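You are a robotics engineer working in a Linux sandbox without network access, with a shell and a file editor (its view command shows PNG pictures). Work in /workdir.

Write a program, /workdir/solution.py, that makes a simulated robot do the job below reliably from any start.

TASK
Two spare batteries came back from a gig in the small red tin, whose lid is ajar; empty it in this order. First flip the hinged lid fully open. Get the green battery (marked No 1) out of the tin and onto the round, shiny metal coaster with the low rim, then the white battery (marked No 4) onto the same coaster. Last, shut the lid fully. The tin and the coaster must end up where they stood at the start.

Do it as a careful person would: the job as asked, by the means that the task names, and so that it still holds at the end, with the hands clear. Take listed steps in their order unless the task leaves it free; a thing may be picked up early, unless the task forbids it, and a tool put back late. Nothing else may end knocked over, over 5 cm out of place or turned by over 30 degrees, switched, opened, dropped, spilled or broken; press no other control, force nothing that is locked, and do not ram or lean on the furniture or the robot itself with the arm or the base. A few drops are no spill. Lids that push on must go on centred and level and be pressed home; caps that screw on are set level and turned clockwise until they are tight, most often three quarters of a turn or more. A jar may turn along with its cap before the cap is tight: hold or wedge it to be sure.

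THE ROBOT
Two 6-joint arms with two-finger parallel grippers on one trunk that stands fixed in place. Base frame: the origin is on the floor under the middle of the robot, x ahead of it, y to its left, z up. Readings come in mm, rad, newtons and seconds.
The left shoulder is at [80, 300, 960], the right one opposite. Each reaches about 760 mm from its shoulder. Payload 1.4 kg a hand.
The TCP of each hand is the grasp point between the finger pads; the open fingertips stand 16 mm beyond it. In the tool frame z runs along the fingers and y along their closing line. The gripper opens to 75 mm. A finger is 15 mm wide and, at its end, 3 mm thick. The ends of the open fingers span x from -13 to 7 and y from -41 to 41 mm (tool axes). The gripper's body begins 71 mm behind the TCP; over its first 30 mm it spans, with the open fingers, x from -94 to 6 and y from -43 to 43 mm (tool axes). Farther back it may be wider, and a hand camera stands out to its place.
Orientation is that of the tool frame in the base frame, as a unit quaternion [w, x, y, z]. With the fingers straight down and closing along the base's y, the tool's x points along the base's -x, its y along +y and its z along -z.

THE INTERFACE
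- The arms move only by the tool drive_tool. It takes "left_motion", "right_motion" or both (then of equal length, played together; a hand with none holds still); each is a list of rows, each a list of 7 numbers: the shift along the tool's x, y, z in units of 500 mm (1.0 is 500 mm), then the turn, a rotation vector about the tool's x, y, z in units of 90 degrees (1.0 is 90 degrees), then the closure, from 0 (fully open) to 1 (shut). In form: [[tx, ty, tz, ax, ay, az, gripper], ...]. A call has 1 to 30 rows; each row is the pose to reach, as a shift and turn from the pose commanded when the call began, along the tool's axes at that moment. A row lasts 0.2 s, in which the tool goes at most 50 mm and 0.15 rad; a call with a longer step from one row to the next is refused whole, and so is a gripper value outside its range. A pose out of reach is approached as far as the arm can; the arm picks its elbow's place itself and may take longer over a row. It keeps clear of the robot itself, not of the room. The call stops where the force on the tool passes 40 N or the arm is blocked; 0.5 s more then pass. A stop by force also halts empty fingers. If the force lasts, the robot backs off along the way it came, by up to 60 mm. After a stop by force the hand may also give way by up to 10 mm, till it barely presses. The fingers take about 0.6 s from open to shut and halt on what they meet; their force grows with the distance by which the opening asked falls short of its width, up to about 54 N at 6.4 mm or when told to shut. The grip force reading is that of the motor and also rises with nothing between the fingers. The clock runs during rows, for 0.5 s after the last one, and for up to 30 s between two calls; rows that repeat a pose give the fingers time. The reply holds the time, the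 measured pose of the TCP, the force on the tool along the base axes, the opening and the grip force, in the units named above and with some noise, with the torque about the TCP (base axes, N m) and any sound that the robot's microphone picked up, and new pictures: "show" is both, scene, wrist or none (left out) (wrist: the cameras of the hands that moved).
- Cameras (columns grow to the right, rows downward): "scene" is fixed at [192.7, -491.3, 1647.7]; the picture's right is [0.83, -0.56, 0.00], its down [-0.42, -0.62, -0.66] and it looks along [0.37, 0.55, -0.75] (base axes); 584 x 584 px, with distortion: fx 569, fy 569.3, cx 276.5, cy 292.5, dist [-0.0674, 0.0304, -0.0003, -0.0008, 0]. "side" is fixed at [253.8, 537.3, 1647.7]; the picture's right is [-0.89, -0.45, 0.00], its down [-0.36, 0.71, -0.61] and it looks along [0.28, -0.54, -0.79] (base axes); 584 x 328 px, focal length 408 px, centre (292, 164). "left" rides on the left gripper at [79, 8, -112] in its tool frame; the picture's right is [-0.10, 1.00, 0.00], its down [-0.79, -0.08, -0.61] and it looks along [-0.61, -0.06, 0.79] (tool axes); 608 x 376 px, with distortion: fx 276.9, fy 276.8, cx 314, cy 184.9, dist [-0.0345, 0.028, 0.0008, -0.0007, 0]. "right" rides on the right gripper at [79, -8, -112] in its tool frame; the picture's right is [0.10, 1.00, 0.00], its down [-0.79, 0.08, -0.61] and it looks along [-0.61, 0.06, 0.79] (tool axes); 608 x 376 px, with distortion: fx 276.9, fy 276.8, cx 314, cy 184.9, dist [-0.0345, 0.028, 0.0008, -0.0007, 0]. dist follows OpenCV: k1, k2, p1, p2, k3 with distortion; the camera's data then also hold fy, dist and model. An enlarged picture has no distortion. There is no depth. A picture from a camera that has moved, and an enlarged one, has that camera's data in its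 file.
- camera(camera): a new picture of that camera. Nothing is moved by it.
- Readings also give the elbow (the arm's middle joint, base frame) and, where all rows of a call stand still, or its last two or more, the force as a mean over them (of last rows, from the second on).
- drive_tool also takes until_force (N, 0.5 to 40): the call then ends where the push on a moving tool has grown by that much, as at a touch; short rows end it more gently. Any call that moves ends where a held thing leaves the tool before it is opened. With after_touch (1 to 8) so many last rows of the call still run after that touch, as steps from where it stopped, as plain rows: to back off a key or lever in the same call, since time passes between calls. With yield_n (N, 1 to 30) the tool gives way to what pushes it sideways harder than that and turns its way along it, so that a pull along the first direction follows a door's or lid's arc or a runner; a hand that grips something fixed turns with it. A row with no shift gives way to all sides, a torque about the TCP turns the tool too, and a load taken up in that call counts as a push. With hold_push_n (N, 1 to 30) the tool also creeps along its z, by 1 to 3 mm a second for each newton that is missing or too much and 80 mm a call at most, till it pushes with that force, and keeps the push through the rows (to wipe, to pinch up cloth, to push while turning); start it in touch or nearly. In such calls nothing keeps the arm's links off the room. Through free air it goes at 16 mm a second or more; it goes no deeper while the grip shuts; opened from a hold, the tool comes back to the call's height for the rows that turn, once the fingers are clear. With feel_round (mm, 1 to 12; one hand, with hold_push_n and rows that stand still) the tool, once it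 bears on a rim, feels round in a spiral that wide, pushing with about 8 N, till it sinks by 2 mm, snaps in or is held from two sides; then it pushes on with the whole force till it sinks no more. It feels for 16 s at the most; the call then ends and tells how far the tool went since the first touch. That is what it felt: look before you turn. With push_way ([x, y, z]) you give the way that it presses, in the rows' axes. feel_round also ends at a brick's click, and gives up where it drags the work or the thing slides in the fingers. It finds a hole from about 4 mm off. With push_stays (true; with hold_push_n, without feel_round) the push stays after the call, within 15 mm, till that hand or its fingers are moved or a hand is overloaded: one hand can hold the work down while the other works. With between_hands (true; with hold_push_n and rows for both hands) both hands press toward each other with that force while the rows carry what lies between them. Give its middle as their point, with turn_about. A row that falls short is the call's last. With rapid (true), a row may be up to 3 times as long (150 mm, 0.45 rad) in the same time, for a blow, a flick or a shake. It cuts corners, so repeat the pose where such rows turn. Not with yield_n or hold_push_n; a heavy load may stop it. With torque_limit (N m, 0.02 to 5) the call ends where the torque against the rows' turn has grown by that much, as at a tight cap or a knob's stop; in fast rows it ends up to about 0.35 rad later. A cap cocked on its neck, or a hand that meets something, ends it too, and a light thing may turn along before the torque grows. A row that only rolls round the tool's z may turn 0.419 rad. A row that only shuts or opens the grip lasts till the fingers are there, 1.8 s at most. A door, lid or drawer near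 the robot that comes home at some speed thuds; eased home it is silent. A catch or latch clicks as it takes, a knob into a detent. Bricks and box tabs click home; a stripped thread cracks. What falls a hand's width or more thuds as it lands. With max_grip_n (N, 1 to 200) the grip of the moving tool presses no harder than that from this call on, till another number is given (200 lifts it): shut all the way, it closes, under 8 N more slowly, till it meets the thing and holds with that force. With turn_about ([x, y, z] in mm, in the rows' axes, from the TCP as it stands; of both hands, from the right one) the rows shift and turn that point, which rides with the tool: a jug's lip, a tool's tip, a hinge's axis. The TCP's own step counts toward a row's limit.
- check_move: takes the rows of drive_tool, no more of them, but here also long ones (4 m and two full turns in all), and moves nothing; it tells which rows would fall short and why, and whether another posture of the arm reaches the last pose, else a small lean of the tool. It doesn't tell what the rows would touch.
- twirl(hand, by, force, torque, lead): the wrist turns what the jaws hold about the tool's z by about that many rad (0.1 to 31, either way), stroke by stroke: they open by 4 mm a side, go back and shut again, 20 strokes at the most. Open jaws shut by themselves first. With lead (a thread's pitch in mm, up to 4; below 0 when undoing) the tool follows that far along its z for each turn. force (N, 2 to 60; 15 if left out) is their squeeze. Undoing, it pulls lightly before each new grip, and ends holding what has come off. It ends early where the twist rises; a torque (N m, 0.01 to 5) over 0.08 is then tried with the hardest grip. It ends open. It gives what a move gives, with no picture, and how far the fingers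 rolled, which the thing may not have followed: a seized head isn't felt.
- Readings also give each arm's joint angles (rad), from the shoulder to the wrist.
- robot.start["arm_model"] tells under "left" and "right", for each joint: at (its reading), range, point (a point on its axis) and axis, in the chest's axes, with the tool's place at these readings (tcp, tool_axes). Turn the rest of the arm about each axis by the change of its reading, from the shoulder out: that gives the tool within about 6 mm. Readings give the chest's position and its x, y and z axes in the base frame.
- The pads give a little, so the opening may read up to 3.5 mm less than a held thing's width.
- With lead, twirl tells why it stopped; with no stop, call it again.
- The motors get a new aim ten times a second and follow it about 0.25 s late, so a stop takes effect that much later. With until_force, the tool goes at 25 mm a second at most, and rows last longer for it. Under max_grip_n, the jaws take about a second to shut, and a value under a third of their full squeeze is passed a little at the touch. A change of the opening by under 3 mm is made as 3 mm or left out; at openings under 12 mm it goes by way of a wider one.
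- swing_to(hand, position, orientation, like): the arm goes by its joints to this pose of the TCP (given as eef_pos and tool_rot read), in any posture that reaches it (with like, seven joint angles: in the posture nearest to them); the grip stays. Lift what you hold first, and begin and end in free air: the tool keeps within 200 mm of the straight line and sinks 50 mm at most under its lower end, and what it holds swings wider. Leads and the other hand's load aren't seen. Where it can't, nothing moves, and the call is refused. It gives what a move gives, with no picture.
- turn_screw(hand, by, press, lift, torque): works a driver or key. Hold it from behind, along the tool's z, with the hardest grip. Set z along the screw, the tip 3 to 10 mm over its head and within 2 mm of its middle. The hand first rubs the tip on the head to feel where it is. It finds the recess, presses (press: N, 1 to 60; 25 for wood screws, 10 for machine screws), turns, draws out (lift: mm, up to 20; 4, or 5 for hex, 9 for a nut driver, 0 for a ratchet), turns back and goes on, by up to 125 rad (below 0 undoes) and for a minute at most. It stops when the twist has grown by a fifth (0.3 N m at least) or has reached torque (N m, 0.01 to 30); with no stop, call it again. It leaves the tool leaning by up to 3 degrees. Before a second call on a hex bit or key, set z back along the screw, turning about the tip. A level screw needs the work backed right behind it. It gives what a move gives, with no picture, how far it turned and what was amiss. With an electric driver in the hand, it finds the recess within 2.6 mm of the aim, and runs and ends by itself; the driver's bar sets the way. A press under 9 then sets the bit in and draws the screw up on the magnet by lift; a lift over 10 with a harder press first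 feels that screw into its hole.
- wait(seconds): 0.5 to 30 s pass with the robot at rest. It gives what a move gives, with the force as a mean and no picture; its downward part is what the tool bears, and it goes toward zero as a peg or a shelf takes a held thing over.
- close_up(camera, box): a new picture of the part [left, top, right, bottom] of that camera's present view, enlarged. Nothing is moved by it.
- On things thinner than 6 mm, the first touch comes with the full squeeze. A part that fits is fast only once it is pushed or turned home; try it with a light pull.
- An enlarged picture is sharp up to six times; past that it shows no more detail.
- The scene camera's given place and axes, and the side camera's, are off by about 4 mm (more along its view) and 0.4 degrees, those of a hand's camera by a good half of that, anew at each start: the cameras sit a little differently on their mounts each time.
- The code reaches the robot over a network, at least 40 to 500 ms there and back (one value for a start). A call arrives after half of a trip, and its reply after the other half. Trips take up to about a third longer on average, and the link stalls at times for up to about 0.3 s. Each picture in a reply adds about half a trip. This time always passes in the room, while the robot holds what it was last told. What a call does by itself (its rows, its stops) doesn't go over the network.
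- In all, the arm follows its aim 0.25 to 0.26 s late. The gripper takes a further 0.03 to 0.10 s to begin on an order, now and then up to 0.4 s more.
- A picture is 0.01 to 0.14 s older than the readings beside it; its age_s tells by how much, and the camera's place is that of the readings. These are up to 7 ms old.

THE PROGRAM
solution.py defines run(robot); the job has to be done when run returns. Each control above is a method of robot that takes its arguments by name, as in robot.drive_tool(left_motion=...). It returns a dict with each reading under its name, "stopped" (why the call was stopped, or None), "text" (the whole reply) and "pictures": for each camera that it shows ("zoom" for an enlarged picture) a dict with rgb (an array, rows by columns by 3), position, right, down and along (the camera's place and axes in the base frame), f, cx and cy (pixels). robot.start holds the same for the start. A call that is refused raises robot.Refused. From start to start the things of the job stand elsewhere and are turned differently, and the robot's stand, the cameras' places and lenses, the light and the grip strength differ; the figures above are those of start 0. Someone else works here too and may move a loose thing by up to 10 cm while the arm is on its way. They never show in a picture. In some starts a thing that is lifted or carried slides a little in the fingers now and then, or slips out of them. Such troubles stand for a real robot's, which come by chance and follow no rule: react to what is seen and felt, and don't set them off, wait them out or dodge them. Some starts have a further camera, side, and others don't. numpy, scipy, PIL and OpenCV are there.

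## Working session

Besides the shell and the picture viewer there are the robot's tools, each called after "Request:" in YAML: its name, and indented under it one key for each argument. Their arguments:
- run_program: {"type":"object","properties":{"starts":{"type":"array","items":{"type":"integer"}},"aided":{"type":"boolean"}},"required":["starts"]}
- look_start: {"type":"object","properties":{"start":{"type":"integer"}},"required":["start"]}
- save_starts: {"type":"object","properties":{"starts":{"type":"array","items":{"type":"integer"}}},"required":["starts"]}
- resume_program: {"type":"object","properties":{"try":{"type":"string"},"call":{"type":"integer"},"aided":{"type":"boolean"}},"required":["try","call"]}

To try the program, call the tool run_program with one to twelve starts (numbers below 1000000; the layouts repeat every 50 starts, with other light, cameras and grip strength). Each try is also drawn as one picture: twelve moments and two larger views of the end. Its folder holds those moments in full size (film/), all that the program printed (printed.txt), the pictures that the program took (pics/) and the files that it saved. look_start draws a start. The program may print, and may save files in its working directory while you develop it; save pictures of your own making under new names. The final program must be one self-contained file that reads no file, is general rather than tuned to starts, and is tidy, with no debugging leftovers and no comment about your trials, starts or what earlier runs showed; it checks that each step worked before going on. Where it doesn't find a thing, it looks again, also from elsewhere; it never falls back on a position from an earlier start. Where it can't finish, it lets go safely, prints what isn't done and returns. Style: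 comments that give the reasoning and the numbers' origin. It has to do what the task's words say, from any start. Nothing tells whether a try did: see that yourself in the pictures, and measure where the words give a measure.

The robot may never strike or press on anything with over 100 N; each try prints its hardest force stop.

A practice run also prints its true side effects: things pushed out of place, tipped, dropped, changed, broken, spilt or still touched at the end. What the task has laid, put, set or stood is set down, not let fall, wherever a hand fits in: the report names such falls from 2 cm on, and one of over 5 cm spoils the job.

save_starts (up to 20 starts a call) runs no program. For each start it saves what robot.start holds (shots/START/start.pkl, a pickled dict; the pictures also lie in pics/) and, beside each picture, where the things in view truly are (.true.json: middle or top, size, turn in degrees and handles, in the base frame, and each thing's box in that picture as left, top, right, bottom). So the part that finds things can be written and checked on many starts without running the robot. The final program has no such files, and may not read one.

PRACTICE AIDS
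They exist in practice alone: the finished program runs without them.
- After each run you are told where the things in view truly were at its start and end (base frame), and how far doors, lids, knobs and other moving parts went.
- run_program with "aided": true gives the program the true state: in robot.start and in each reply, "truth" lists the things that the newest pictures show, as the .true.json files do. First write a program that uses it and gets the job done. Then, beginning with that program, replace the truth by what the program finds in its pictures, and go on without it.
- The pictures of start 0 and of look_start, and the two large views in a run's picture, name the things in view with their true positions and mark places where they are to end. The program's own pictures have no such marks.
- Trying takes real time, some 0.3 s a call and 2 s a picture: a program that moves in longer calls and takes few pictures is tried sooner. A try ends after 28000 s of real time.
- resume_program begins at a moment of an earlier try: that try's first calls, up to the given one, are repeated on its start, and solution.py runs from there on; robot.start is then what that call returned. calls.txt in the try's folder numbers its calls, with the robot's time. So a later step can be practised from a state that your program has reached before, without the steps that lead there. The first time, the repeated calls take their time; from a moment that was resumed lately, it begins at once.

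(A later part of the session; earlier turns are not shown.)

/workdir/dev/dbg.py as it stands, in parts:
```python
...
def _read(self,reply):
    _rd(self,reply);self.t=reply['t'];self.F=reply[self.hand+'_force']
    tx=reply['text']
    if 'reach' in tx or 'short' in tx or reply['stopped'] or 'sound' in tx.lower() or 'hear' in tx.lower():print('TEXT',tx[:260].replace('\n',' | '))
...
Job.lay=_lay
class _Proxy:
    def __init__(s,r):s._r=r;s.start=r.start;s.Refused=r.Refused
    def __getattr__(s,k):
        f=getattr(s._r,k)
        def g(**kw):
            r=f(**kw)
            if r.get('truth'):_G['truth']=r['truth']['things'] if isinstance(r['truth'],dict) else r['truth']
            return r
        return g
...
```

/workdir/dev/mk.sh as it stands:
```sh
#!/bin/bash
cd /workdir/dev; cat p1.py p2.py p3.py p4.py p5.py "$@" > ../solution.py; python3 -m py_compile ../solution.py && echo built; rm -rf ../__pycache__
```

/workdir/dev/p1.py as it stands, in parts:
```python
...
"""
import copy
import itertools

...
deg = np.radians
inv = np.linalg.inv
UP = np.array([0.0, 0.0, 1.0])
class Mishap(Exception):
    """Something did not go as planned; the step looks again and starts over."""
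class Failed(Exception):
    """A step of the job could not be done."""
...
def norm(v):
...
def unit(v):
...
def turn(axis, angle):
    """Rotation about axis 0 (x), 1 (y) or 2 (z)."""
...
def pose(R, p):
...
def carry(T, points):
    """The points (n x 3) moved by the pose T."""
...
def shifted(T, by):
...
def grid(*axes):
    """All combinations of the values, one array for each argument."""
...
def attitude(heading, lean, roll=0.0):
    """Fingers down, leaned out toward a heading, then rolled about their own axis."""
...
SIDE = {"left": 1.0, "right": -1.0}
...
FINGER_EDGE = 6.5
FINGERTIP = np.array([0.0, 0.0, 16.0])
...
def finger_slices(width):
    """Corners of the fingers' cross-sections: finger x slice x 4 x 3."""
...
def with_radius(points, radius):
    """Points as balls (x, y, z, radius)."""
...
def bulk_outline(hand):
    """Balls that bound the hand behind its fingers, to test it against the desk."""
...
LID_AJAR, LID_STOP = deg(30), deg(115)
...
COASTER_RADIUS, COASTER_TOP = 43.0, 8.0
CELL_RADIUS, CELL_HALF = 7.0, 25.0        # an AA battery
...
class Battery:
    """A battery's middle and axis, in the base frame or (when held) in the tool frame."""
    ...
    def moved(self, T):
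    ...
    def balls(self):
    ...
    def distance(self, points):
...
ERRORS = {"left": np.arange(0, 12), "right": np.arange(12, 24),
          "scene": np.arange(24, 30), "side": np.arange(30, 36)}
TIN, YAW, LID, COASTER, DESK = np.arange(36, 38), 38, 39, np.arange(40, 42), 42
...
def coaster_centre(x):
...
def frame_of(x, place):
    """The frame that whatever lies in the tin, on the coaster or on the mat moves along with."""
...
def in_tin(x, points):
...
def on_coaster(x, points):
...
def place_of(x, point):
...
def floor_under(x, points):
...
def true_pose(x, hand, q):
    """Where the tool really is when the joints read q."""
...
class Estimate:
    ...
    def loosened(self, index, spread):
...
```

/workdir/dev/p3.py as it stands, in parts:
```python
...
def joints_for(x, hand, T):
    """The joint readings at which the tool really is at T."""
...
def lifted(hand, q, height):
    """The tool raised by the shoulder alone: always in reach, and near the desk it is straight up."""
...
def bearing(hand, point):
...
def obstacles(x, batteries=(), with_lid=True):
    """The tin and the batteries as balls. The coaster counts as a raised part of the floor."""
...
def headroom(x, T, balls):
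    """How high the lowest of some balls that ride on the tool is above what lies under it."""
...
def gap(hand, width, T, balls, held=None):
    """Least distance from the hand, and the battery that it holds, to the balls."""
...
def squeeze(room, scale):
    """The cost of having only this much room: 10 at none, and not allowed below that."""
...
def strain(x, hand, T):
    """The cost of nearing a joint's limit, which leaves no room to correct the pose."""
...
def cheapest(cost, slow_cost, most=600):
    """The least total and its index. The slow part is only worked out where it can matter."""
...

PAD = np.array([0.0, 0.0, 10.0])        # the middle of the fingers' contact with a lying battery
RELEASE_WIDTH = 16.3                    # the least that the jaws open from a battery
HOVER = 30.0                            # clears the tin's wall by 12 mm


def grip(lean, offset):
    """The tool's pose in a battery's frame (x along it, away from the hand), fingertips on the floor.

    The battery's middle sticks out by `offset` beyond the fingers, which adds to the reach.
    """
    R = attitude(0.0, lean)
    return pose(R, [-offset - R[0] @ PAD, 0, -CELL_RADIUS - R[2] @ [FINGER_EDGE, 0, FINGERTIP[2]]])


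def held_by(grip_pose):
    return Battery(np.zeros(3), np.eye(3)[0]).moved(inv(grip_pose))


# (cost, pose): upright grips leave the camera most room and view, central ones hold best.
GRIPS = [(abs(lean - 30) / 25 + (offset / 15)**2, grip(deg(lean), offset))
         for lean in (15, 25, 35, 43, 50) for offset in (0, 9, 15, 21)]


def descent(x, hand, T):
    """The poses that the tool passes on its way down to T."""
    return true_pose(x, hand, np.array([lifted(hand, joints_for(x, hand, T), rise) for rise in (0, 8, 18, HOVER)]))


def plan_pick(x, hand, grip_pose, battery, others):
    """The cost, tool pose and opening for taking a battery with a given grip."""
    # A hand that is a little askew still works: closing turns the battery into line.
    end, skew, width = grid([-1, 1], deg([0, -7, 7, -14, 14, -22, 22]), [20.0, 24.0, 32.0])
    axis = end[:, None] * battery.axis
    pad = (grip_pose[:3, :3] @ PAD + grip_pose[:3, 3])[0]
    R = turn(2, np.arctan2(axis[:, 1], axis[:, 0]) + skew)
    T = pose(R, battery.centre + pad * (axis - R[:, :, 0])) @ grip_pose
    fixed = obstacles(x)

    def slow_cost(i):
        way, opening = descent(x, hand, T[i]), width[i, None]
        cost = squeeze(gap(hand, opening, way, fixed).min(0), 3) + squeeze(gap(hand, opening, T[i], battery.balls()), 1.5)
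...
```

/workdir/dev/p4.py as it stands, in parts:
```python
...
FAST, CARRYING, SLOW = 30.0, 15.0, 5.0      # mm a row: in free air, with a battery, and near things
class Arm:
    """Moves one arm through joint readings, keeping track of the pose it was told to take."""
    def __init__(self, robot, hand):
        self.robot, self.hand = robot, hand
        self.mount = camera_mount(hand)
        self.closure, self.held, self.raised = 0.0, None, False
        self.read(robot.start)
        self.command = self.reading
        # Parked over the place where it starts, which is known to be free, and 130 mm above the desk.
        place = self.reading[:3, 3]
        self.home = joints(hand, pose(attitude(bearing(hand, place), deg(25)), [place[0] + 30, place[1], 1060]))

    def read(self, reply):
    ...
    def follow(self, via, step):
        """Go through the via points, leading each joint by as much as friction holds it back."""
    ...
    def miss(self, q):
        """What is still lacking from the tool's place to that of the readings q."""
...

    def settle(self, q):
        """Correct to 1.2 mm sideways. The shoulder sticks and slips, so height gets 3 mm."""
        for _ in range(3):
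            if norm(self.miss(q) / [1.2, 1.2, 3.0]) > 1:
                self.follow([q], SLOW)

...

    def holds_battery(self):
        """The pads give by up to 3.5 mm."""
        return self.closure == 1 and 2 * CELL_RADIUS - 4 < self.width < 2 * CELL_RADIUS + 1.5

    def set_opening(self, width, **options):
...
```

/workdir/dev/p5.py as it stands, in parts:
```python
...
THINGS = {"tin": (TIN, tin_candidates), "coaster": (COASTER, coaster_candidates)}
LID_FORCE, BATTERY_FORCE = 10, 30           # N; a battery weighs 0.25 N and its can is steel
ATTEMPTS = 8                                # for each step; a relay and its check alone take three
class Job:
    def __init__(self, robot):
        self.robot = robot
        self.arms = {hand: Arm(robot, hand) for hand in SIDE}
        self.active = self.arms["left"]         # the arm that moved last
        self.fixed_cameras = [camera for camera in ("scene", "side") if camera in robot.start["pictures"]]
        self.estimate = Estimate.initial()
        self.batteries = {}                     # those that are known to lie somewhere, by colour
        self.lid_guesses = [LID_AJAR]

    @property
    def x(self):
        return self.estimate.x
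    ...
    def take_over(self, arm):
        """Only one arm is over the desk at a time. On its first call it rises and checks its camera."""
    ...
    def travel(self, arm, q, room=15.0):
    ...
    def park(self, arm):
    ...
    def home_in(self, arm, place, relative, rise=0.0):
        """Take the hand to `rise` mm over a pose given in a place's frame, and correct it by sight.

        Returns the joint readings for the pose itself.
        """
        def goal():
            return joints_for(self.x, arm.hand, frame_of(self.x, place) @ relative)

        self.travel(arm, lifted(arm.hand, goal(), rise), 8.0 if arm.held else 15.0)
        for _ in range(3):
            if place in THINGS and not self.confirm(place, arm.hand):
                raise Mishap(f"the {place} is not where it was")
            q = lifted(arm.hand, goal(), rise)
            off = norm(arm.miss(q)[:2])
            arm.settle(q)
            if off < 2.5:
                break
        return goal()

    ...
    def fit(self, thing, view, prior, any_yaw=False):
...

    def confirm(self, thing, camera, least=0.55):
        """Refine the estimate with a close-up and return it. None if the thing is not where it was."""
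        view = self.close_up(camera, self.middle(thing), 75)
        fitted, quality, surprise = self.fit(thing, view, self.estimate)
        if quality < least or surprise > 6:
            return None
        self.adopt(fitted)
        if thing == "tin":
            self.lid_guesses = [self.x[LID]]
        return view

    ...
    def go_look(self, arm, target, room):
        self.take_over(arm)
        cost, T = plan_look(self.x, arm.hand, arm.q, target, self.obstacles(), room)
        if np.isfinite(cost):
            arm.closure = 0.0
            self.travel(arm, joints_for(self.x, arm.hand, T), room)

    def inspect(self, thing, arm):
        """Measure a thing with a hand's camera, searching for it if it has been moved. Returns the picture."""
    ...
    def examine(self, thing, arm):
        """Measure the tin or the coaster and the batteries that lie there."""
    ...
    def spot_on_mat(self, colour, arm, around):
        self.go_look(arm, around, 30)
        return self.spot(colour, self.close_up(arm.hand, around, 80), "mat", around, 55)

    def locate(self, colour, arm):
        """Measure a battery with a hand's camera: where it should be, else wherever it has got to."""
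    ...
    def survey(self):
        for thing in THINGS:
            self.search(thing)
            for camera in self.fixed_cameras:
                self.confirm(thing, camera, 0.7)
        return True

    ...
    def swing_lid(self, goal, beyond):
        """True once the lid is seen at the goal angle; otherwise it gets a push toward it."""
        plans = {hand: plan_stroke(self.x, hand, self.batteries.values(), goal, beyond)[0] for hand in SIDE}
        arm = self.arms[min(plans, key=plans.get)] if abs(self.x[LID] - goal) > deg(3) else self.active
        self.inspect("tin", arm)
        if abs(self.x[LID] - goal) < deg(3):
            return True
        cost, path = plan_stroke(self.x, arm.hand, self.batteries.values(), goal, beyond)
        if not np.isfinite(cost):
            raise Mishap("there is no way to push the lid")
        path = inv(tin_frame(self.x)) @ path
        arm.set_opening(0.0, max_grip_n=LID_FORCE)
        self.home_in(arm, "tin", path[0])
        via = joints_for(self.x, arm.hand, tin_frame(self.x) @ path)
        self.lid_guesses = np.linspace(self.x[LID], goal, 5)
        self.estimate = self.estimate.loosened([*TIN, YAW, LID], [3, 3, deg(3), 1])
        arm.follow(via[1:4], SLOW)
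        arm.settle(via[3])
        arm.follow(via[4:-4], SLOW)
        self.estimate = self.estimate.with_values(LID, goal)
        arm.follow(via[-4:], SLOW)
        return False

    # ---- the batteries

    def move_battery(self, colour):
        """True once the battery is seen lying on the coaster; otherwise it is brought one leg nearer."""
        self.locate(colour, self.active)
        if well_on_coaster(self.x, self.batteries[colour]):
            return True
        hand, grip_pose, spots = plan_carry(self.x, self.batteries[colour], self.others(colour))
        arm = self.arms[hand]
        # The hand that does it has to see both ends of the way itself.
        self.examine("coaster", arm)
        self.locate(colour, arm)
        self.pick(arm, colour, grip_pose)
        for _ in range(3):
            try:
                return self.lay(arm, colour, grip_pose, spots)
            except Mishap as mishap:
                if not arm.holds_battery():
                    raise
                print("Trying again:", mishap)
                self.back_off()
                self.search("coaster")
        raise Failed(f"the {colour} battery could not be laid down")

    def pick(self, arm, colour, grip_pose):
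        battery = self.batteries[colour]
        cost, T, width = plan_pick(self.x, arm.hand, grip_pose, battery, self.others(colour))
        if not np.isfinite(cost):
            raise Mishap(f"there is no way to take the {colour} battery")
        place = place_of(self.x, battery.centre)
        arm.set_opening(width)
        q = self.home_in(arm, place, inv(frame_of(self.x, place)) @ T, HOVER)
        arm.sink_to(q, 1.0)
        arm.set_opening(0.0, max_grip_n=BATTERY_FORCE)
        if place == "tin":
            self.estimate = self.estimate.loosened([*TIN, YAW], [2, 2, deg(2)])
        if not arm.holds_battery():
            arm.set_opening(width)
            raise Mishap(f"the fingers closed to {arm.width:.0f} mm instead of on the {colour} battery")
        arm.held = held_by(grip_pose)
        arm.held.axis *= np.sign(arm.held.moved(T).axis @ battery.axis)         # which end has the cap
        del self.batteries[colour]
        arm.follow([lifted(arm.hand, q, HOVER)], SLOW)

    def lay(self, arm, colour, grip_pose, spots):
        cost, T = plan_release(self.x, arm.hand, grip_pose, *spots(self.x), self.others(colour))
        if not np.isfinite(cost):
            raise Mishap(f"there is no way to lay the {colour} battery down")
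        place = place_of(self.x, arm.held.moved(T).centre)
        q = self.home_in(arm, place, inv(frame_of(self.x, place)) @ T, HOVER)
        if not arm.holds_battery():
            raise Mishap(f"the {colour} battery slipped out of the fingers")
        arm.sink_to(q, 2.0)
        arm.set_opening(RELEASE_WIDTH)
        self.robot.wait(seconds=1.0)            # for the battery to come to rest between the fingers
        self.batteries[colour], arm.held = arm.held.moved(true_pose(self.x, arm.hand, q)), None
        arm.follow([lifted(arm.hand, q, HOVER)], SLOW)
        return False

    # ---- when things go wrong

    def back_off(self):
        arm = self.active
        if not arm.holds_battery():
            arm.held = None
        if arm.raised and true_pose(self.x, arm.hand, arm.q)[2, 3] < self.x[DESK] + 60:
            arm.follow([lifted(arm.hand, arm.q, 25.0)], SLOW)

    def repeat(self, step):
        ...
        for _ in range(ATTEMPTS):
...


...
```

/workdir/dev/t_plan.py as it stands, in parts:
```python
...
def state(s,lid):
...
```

```bash
cd /workdir/dev; mkdir -p old; cp p*.py dbg.py old/; python3 - <<'EOF'
s=open('p3.py').read()
a=s.index("PAD = np.array")
s=s[:a]+'''PAD = np.array([0.0, 0.0, 10.0])        # the middle of the fingers' contact with a lying battery
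RELEASE_WIDTH = 16.3                    # the least that the jaws open from a battery
HOVER = 30.0                            # clears the tin's wall by 12 mm
PLAIN_BATTERY = Battery(np.zeros(3), np.eye(3)[0])      # a battery in its own frame


class Grip:
    """A way to hold a lying battery: the fingers lean out along it, with their tips on the floor.

    The battery's middle sticks out by `offset` beyond the fingers, which adds to the reach.
    """

    def __init__(self, hand, lean, offset):
        R = attitude(0.0, lean)
        self.hand = hand
        # The tool's pose in the battery's frame, and the battery in the tool's.
        self.pose = pose(R, [-offset - R[0] @ PAD, 0, -CELL_RADIUS - R[2] @ [FINGER_EDGE, 0, FINGERTIP[2]]])
        self.battery = PLAIN_BATTERY.moved(inv(self.pose))
        # Moderate leans leave the camera most room and view; central grips hold best.
        self.cost = abs(lean - deg(30)) / deg(25) + (offset / 15)**2


GRIPS = [Grip(*entry) for entry in itertools.product(SIDE, deg([15, 25, 35, 43, 50]), (0, 9, 15, 21))]


def descent(x, hand, T):
    """The poses that the tool passes on its way down to T."""
    return true_pose(x, hand, np.array([lifted(hand, joints_for(x, hand, T), rise) for rise in (0, 8, 18, HOVER)]))


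def plan_pick(x, grip, battery, others):
    """The cost, tool pose and opening for taking a battery with a given grip."""
    # A hand that is a little askew still works: closing turns the battery into line.
    end, skew, width = grid([-1, 1], deg([0, -7, 7, -14, 14, -22, 22]), [20.0, 24.0, 32.0])
    hand, axis = grip.hand, end[:, None] * battery.axis
    pad = carry(grip.pose, PAD[None])[0, 0]
    R = turn(2, np.arctan2(axis[:, 1], axis[:, 0]) + skew)
    T = pose(R, battery.centre + pad * (axis - R[:, :, 0])) @ grip.pose
    fixed = obstacles(x)

    def slow_cost(i):
        way, opening = descent(x, hand, T[i]), width[i, None]
        cost = squeeze(gap(hand, opening, way, fixed).min(0), 3)
        cost += squeeze(gap(hand, opening, T[i], battery.balls()), 1.5)
        for other in others:        # a neighbour rolls aside, so the finger may count on 3 mm of its place
            cost += squeeze(gap(hand, opening, T[i], other.balls()) + 3, 1.5)
        return cost

    cost = grip.cost + strain(x, hand, T) + squeeze(headroom(x, T, bulk_outline(hand)), 4) + 8 * np.abs(skew)
    total, k = cheapest(cost, slow_cost)
    return total, T[k], width[k]


def plan_release(x, grip, spots, spot_cost, others):
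    """The cost and tool pose for laying a held battery on one of the spots (battery frames).

    Upright, the hand's camera meets the desk before the arm is at full stretch. Twisting the
    hand about the battery adds up to 55 mm of reach, but then the battery rolls some 5 mm down
    the lower finger. Up to 43 degrees the upper fingertip is low enough to stop it.
    """
    twists = deg([0, 12, 20, 26, 31, 35, 39, 43])
    k, twist, slope = grid(np.arange(len(spots)), np.r_[twists, -twists[1:]], deg([0, -3, -6]))
    hand, roll_way = grip.hand, np.outer(-8 * np.sin(twist), [0, 1, 0])
    T = spots[k] @ pose(turn(1, slope) @ turn(0, twist), roll_way) @ grip.pose
    keep = np.isfinite(strain(x, hand, shifted(T, np.outer(8 * np.abs(twist), UP))))
    T, k, twist, slope = T[keep], k[keep], twist[keep], slope[keep]
    # Lower each pose till a fingertip or an end of the battery touches.
    tips = with_radius(finger_slices(RELEASE_WIDTH)[:, -1].reshape(-1, 3), 0.0)
    lowest = np.vstack([tips, grip.battery.balls()[[0, -1]]])
    fall = floor_under(x, spots[k, :3, 3]) - (carry(T, lowest[:, :3])[..., 2] - lowest[:, 3]).min(1)
    T = shifted(T, fall[:, None] * UP)
    fixed = obstacles(x)

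    def slow_cost(i):
        cost = squeeze(gap(hand, RELEASE_WIDTH, descent(x, hand, T[i]), fixed, grip.battery).min(0), 3)
        for other in others:
            cost += squeeze(gap(hand, RELEASE_WIDTH, T[i], other.balls()), 2)
        return cost

    cost = (spot_cost[k] + strain(x, hand, T) + 0.5 * squeeze(headroom(x, T, bulk_outline(hand)), 4)
            + 22 * twist**2 + 12 * np.abs(slope))
    total, best = cheapest(cost, slow_cost)
    return total, T[best] if np.isfinite(total) else None


def coaster_spots(x, hand, others):
    """Places on the coaster and their costs. The first battery takes the far side, to leave room."""
    others = [other for other in others if on_coaster(x, other.centre)]
    askew, along, across = grid(deg(np.arange(-48, 49, 8)), [0, -6, -12, -17, -22, -26],
                                [0, -6, 6, -11, 11, -15, 15, -19, 19] if others else [-8, 8, -12, 12])
    R = turn(2, bearing(hand, x[COASTER]) + askew)
    middle = coaster_centre(x) + (COASTER_TOP + CELL_RADIUS) * UP
    spots = pose(R, middle + along[:, None] * R[:, :, 0] + across[:, None] * R[:, :, 1])
    # An end may stick out over the edge by 10 mm, but only as a last resort.
    cost = 2.7 * squeeze(COASTER_RADIUS + 10 - np.hypot(CELL_HALF - along, across), 4)
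    if others:
        apart = others[0].distance(carry(spots, PLAIN_BATTERY.balls()[:, :3])).min(1) - CELL_RADIUS
        cost += (across / 18)**2 + squeeze(apart - 3, 3)
    else:
        cost += (12 - np.abs(across)) / 3 + np.where(across * askew > 0, np.inf, 0)
    return spots[np.isfinite(cost)], cost[np.isfinite(cost)]


def relay_spots(x, taker, others):
    """Places on the bare mat near the tin and the coaster where a grip can take over, and their costs."""
    ahead, aside, yaw = grid(np.arange(-120, 41, 20), np.arange(-100, 101, 25), deg(np.arange(-45, 46, 15)))
    places = (x[TIN] + x[COASTER]) / 2 + np.stack([ahead, aside], 1)
    things = np.array([x[TIN], x[COASTER]] + [other.centre[:2] for other in others if place_of(x, other.centre) == "mat"])
    apart = norm(places - things[:, None])
    # 90 mm leaves 10 mm past the tin's corner. The mat is only known to reach about as near as the things on it.
    keep = (apart.min(0) > 90) & (places[:, 0] > things[:2, 0].min() - 45)
    spots = pose(turn(2, yaw), np.column_stack([places, np.full(len(yaw), x[DESK] + CELL_RADIUS)]))[keep]
    takeover = spots @ taker.pose
    cost = 2 * strain(x, taker.hand, takeover) + squeeze(gap(taker.hand, 32, takeover, obstacles(x)) - 5, 12)
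    cost += apart[:2, keep].sum(0) / 150
    best = np.argsort(cost)[:80]
    return spots[best], cost[best]


def plan_carry(x, battery, others):
    """The grip to take a battery with, and the one to lay it on the coaster with.

    They differ where no one grip suits both ends; the battery then changes grips on the mat.
    """
    picks = np.array([plan_pick(x, grip, battery, others)[0] for grip in GRIPS])
    releases = np.array([plan_release(x, grip, *coaster_spots(x, grip.hand, others), others)[0] for grip in GRIPS])
    direct, taker = (picks + releases).argmin(), (releases + [grip.cost for grip in GRIPS]).argmin()
    # A battery that already lies on the mat is only laid there again if nothing else will do.
    detour = 1000 if place_of(x, battery.centre) == "mat" else 10
    if picks[direct] + releases[direct] < picks.min() + releases[taker] + detour:
        return GRIPS[direct], GRIPS[direct]
    if not np.isfinite(picks.min() + releases[taker]):
        raise Mishap("the battery or the coaster is out of reach")
    spots = relay_spots(x, GRIPS[taker], others)
    giver = min(np.argsort(picks)[:8], key=lambda k: picks[k] + plan_release(x, GRIPS[k], *spots, others)[0])
    return GRIPS[giver], GRIPS[taker]
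'''
open('p3.py','w').write(s)
EOF
cat > t_carry.py <<'EOF'
__name__='x';exec(open('t_plan.py').read())
def gname(g):
    k=GRIPS.index(g)%20;return g.hand[0],(15,25,35,43,50)[k//4],(0,9,15,21)[k%4]
def describe(x,b,oth,depth=0):
    t=time.time()
    try:g,tk=plan_carry(x,b,oth)
    except Mishap:return 'NONE',None
    pc,T,w=plan_pick(x,g,b,oth)
    rc,U=plan_release(x,g,*(coaster_spots(x,g.hand,oth) if g is tk else relay_spots(x,tk,oth)),oth)
    if U is None:return 'NOREL',None
    nb=g.battery.moved(U);B=U@inv(g.pose)
    nb.centre+=8*B[2,1]*unit(np.cross(UP,nb.axis))
    fall=nb.centre[2]-floor_under(x,nb.centre)-7;nb.centre[2]-=fall;nb.axis=unit(nb.axis*[1,1,0])
    o=f'{"%s%d/%d"%gname(g)} w{w:.0f} p{pc:.1f} r{rc:.1f} tw {np.degrees(np.arcsin(B[2,1])):.0f} R {norm(nb.centre[:2]-x[COASTER]):.0f}'
    if not on_coaster(x,nb.centre) and depth<2:
        o2,nb2=describe(x,nb,oth,depth+1);return o+f' RELAY -> '+o2,nb2
    return o,nb
if __name__=='x':
  for s in map(int,sys.argv[1:]) if sys.argv[1:] else range(50):
    x,(g,w)=state(s,115)
    o,ng=describe(x,g,[w]);o2=describe(x,w,[ng])[0] if ng else ''
    print(s,x[TIN].round().astype(int),x[COASTER].round().astype(int),'|',o,'||',o2,flush=True)
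EOF
time python3 t_carry.py 0 1 2 3 7 10 12 21 23 26 35 44 46 48 49 11 13 4 5
```

```text
0 [620 100] [734 -16] | l43/0 w20 p6.8 r2.1 tw 0 R 160 RELAY -> r50/21 w32 p4.9 r9.8 tw -26 R 17 || l43/0 w20 p4.1 r2.1 tw 0 R 160 RELAY -> r50/21 w32 p4.9 r8.7 tw -26 R 19
1 [620 100] [777 -55] | l43/0 w20 p6.8 r2.8 tw 0 R 205 RELAY -> r50/21 w32 p4.9 r17.3 tw -43 R 17 || l43/0 w20 p4.1 r2.8 tw 0 R 205 RELAY -> r50/21 w32 p4.9 r14.3 tw -35 R 19
2 [620 100] [760  -3] | l43/0 w20 p6.8 r3.1 tw 0 R 170 RELAY -> r50/21 w32 p4.9 r17.9 tw -43 R 17 || l43/0 w20 p4.1 r3.1 tw 0 R 170 RELAY -> r50/21 w32 p4.9 r14.9 tw -35 R 19
3 [620   0] [745 -70] | r50/0 w20 p12.6 r12.2 tw -31 R 17 || r50/0 w24 p9.5 r10.8 tw -31 R 20
7 [620 100] [737 -31] | l43/0 w20 p6.8 r2.2 tw 0 R 163 RELAY -> r50/21 w32 p4.9 r9.2 tw -31 R 17 || l43/0 w20 p4.1 r2.2 tw 0 R 163 RELAY -> r50/21 w32 p4.9 r8.3 tw -26 R 19
10 [620   0] [ 775 -147] | r50/0 w20 p12.6 r14.6 tw -35 R 17 || r50/0 w24 p9.5 r12.2 tw -35 R 20
12 [620 100] [752  -3] | l43/0 w20 p6.8 r2.8 tw 0 R 166 RELAY -> r50/21 w32 p5.2 r15.5 tw -39 R 17 || l43/0 w20 p4.1 r2.8 tw 0 R 166 RELAY -> r50/21 w32 p5.2 r13.2 tw -31 R 19
21 [620   0] [ 780 -126] | r50/0 w20 p12.6 r17.5 tw -43 R 17 || r50/0 w24 p9.5 r14.3 tw -39 R 20
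23 [620   0] [ 779 -122] | r50/0 w20 p12.6 r17.5 tw -43 R 17 || r50/0 w24 p9.5 r14.3 tw -39 R 20
26 [620   0] [ 780 -130] | r50/0 w20 p12.6 r17.3 tw -43 R 17 || r50/0 w24 p9.5 r14.1 tw -39 R 20
35 [620 100] [764  -7] | l43/0 w20 p6.8 r3.1 tw -12 R 172 RELAY -> r50/21 w32 p4.9 r18.6 tw -43 R 17 || l43/0 w20 p4.1 r3.1 tw -12 R 172 RELAY -> r50/21 w32 p4.9 r15.5 tw -35 R 22
44 [570 100] [734 -53] | l35/0 w20 p4.9 r2.6 tw 0 R 208 RELAY -> r50/21 w32 p4.9 r7.0 tw -26 R 17 || l35/0 w24 p2.1 r2.6 tw 0 R 208 RELAY -> r50/15 w32 p3.9 r7.3 tw -20 R 19
46 [620 100] [760 -11] | l43/0 w20 p6.8 r2.9 tw 0 R 170 RELAY -> r50/21 w32 p5.2 r17.3 tw -43 R 17 || l43/0 w20 p4.1 r2.9 tw 0 R 170 RELAY -> r50/21 w32 p5.2 r14.3 tw -35 R 19
48 [620 100] [767   9] | l43/0 w20 p6.8 r3.1 tw 0 R 173 RELAY -> r50/21 w32 p4.9 r23.4 tw -43 R 19 || l43/0 w20 p4.1 r3.1 tw 0 R 173 RELAY -> r50/21 w32 p4.9 r18.5 tw -39 R 22
49 [620   0] [733 -85] | r50/0 w20 p12.6 r8.8 tw -31 R 17 || r50/0 w24 p9.5 r7.9 tw -26 R 20
11 [570 100] [681 -46] | l35/0 w20 p4.9 r2.1 tw 0 R 163 RELAY -> r43/15 w32 p1.6 r2.5 tw 0 R 13 || l43/0 w20 p3.6 r10.7 tw -31 R 20
13 [570 100] [703  39] | l35/0 w20 p4.9 r2.2 tw 0 R 172 RELAY -> l50/15 w32 p3.9 r4.4 tw -12 R 17 || l35/0 w24 p2.1 r2.2 tw 0 R 172 RELAY -> l50/21 w32 p4.9 r7.3 tw 0 R 22
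4 [570  50] [488 -80] | l35/0 w20 p4.9 r0.3 tw 0 R 12 || l43/0 w20 p3.6 r1.4 tw 0 R 19
5 [520 100] [575 -51] | l43/0 w20 p6.7 r0.7 tw 0 R 13 || l43/0 w20 p3.6 r2.2 tw 0 R 16
real	0m59.283s
user	0m52.730s
sys	0m6.648s
```

```bash
cd /workdir/dev; python3 - <<'EOF'
s=open('p3.py').read()
s=s.replace("""    the lower finger. Up to 43 degrees the upper fingertip is low enough to stop it.""","""    the lower finger. The upper fingertip stops it, but from 46 degrees on it would be too high.""")
s=s.replace("""            + 22 * twist**2 + 12 * np.abs(slope))""","""            + 22 * twist**2 + squeeze(deg(46) - np.abs(twist), deg(3)) + 12 * np.abs(slope))""")
open('p3.py','w').write(s)

s=open('p4.py').read()
a=s.index("    def settle(");b=s.index("    def holds_battery")
s=s[:a]+'''    def settle(self, q, height_tolerance):
        """Correct to 1.2 mm sideways. The shoulder sticks and slips, so height can't be had as exactly."""
        for _ in range(3):
            if norm(self.miss(q) / [1.2, 1.2, height_tolerance]) > 1:
                self.follow([q], SLOW)

    def sink_to(self, q):
        """Come down on a pose. Aiming 4 mm deeper makes sure of the touch and presses with about 2 N."""
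        self.follow([lifted(self.hand, q, -4.0)], SLOW)
        if self.miss(q)[2] < -8:        # on top of a battery or a wall it would stay 12 mm or more too high
            raise Mishap(f"the {self.hand} hand came down on something")

'''+s[b:]
open('p4.py','w').write(s)

s=open('p5.py').read()
s=s.replace('''        self.lid_guesses = [LID_AJAR]

''','''        self.lid_guesses = [LID_AJAR]
        self.load = None                        # the colour in hand, its grip, and the grip for the coaster

''')
s=s.replace('''        self.travel(arm, lifted(arm.hand, goal(), rise), 8.0 if arm.held else 15.0)
        for _ in range(3):
            if place in THINGS and not self.confirm(place, arm.hand):
                raise Mishap(f"the {place} is not where it was")
            q = lifted(arm.hand, goal(), rise)
            off = norm(arm.miss(q)[:2])
            arm.settle(q)
''','''        self.travel(arm, lifted(arm.hand, goal(), rise), 12.0 if arm.held else 15.0)
        for _ in range(3):
            # From this low the coaster's rim is a thin ellipse, half of it hidden: less of it has to fit.
            if place in THINGS and not self.confirm(place, arm.hand, 0.55 if place == "tin" else 0.45):
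                raise Mishap(f"the {place} is not where it was")
            q = lifted(arm.hand, goal(), rise)
            off = norm(arm.miss(q)[:2])
            arm.settle(q, 8.0 if rise else 3.0)
''')
s=s.replace("def confirm(self, thing, camera, least=0.55):","def confirm(self, thing, camera, least=0.7):")
s=s.replace("self.confirm(thing, camera, 0.7)","self.confirm(thing, camera)")
s=s.replace('''            arm.closure = 0.0
            self.travel''','''            if not arm.held:
                arm.closure = 0.0
            self.travel''')
s=s.replace('''        for _ in range(3):
            # Till the arm's error is known, the hand may be 25 mm from where it seems to be.
            unsure = np.trace(self.estimate.P[np.ix_(ERRORS[arm.hand], ERRORS[arm.hand])][3:6, 3:6]) > deg(3)**2
            self.go_look(arm, self.middle(thing), 45 if unsure else 20)
            view = self.confirm(thing, arm.hand, 0.7)
            if view:
                return view
''','''        if not arm.calibrated and thing == "coaster":
            self.inspect("tin", arm)            # its outline tells far more than a circle does
        for _ in range(3):
            # Till the arm's error is known, the hand may be 25 mm from where it seems to be.
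            self.go_look(arm, self.middle(thing), 20 if arm.calibrated else 45)
            view = self.confirm(thing, arm.hand)
            if view:
                arm.calibrated = True
                return view
''')
s=s.replace('''        self.go_look(arm, around, 30)
        return''','''        self.go_look(arm, around, 30)
        for thing in THINGS:                    # whichever is in sight tells where the camera is
            self.confirm(thing, arm.hand)
        return''')
s=s.replace("arm.settle(via[3])","arm.settle(via[3], 3.0)")
a=s.index("    # ---- the batteries")
s=s[:a]+'''    # ---- the batteries

    def move_battery(self, colour):
        """True once the battery is seen lying on the coaster; otherwise it is brought one leg nearer."""
        if self.load:
            self.examine("coaster", self.active)        # laying it down went wrong
        else:
            self.locate(colour, self.active)
            battery = self.batteries[colour]
            # Planned places are up to 29 mm from the coaster's middle; beyond 33 mm it may tip or roll off.
            if norm(battery.centre[:2] - self.x[COASTER]) < 33:
                return True
            if in_tin(self.x, battery.centre) and self.x[LID] < LID_STOP - deg(10):
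                self.open_lid()
                return False
            grip, taker = plan_carry(self.x, battery, self.others(colour))
            # The hand that does it has to see both ends of the way itself.
            self.examine("coaster", self.arms[grip.hand])
            self.locate(colour, self.arms[grip.hand])
            self.pick(colour, grip, taker)
        self.lay()
        return False

    def pick(self, colour, grip, taker):
        arm, battery = self.arms[grip.hand], self.batteries[colour]
        cost, T, width = plan_pick(self.x, grip, battery, self.others(colour))
        if not np.isfinite(cost):
            raise Mishap(f"there is no way to take the {colour} battery")
        place = place_of(self.x, battery.centre)
        self.take_over(arm)
        arm.set_opening(width)
        q = self.home_in(arm, place, inv(frame_of(self.x, place)) @ T, HOVER)
        arm.sink_to(q)
        arm.set_opening(0.0, max_grip_n=BATTERY_FORCE)
        self.jog(place)
        if not arm.holds_battery():
            closed_to = arm.width
            arm.set_opening(width)
            raise Mishap(f"the fingers closed to {closed_to:.0f} mm instead of on the {colour} battery")
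        cap_ahead = np.sign(grip.battery.moved(T).axis @ battery.axis)
        arm.held, self.load = Battery(grip.battery.centre, cap_ahead * grip.battery.axis), (colour, grip, taker)
        del self.batteries[colour]
        arm.follow([lifted(arm.hand, q, HOVER)], SLOW)

    def lay(self, giving_up=False):
        """Lay the battery in hand on the coaster or, where its grip doesn't suit that, on the mat."""
        colour, grip, taker = self.load
        arm, others, T = self.arms[grip.hand], self.others(colour), None
        if grip is taker and not giving_up:
            _, T = plan_release(self.x, grip, *coaster_spots(self.x, arm.hand, others), others)
        if T is None:
            _, T = plan_release(self.x, grip, *relay_spots(self.x, taker, others), others)
        if T is None:
            raise Mishap(f"there is no way to lay the {colour} battery down")
        place = place_of(self.x, arm.held.moved(T).centre)
        self.take_over(arm)
        q = self.home_in(arm, place, inv(frame_of(self.x, place)) @ T, HOVER)
        if not arm.holds_battery():
            raise Mishap(f"the {colour} battery slipped out of the fingers")
        arm.sink_to(q)
        arm.set_opening(RELEASE_WIDTH)
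        self.robot.wait(seconds=1.0)            # for the battery to come to rest between the fingers
        self.batteries[colour] = arm.held.moved(true_pose(self.x, arm.hand, q))
        arm.held = self.load = None
        self.jog(place)
        arm.follow([lifted(arm.hand, q, HOVER)], SLOW)

    def jog(self, place):
        """The tin and the coaster are light: fingers at work on them shift them by a mm or two."""
        if place == "tin":
            self.estimate = self.estimate.loosened([*TIN, YAW], [2, 2, deg(2)])
        elif place == "coaster":
            self.estimate = self.estimate.loosened(COASTER, [2, 2])

    # ---- when things go wrong

    def back_off(self):
        for arm in self.arms.values():
            if arm.held and not arm.holds_battery():
                arm.held = self.load = None
        arm = self.active
        if arm.raised and true_pose(self.x, arm.hand, arm.q)[2, 3] < self.x[DESK] + 60:
            arm.follow([lifted(arm.hand, arm.q, 25.0)], SLOW)

    def repeat(self, step):
        """Run a step, which looks before it acts, till it sees that it is done."""
        for _ in range(ATTEMPTS):
            try:
                if step():
                    return
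            except Mishap as mishap:
                print("Trying again:", mishap)
                with contextlib.suppress(Mishap):
                    self.back_off()
        raise Failed("it went wrong too often")

    def leave(self):
        """True once nothing is in a hand and the hands are clear of the desk."""
        if self.load:
            self.lay(giving_up=True)
        self.park(self.active)
        return True


def run(robot):
    job = Job(robot)

    def both_on_coaster():
        return job.move_battery("white") and job.move_battery("green")

    steps = [("find the tin and the coaster", job.survey),
             ("open the lid", job.open_lid),
             ("lay the green battery on the coaster", lambda: job.move_battery("green")),
             ("lay the white battery on the coaster", both_on_coaster),
             ("shut the lid", job.shut_lid),
             ("see that both batteries still lie on the coaster", both_on_coaster)]
    try:
        while steps:
            job.repeat(steps[0][1])
            print("Done:", steps.pop(0)[0])
    except (Failed, robot.Refused) as reason:
        print(f"Stopped, as {reason}. Not done:", "; ".join(name for name, _ in steps))
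    try:
        job.repeat(job.leave)
    except (Failed, robot.Refused) as reason:
        print(f"Not done: taking the hands clear, as {reason}.")
'''
s=s.replace('''        arm.follow(via[-4:], SLOW)
        return False
''','''        arm.follow(via[-4:], SLOW)
        return False

    def open_lid(self):
        return self.swing_lid(LID_STOP, 1.5)        # any further would tip the tin back

    def shut_lid(self):
        return self.swing_lid(0.0, 3.0)
''')
open('p5.py','w').write(s)
s=open('p4.py').read()
s=s.replace("        self.closure, self.held, self.raised = 0.0, None, False\n","        self.closure, self.held = 0.0, None\n        self.raised = self.calibrated = False\n")
open('p4.py','w').write(s)
s=open('p1.py').read()
s=s.replace("import copy\n","import contextlib\nimport copy\n")
open('p1.py','w').write(s)

s=open('dbg.py').read()
a=s.index("    tx=reply['text']");b=s.index("class _Proxy")
s=s[:a]+'''    odd=[l for l in reply['text'].split('\\n') if l.strip() and not l.startswith(('t:','left_','right_','chest'))]
    if odd and reply is not self.robot.start:print('TEXT',' | '.join(odd)[:300])
Arm.read=_read
def _gname(g):
    k=GRIPS.index(g)%20;return '%s %d/%d'%(g.hand,(15,25,35,43,50)[k//4],(0,9,15,21)[k%4])
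_pc=plan_carry
def plan_carry(x,b,o):
    t=time.time();r=_pc(x,b,o);print(f'PLAN {_gname(r[0])} -> {_gname(r[1])} {time.time()-t:.1f}s');return r
_pk=Job.pick
def _pick(self,colour,g,tk):
    c,T,w=plan_pick(self.x,g,self.batteries[colour],self.others(colour));print(f'PICK {colour} cost {c:.1f} w {w} at {T[:3,3]}');return _pk(self,colour,g,tk)
Job.pick=_pick
_ly=Job.lay
def _lay(self,giving_up=False):
    colour,g,tk=self.load;o=self.others(colour)
    c,T=plan_release(self.x,g,*(coaster_spots(self.x,g.hand,o) if g is tk else relay_spots(self.x,tk,o)),o)
    if T is not None:
        B=T@inv(g.pose);print(f'LAY {colour} cost {c:.1f} at {B[:3,3]} yaw {np.degrees(np.arctan2(B[1,0],B[0,0])):.0f} twist {np.degrees(np.arcsin(B[2,1])):.0f} slope {np.degrees(np.arcsin(-B[2,0])):.0f}')
    return _ly(self,giving_up)
Job.lay=_lay
'''+s[b:]
open('dbg.py','w').write(s)
EOF
./mk.sh dbg.py; python3 -m pyflakes ../solution.py 2>/dev/null | head
```

```text
built
```

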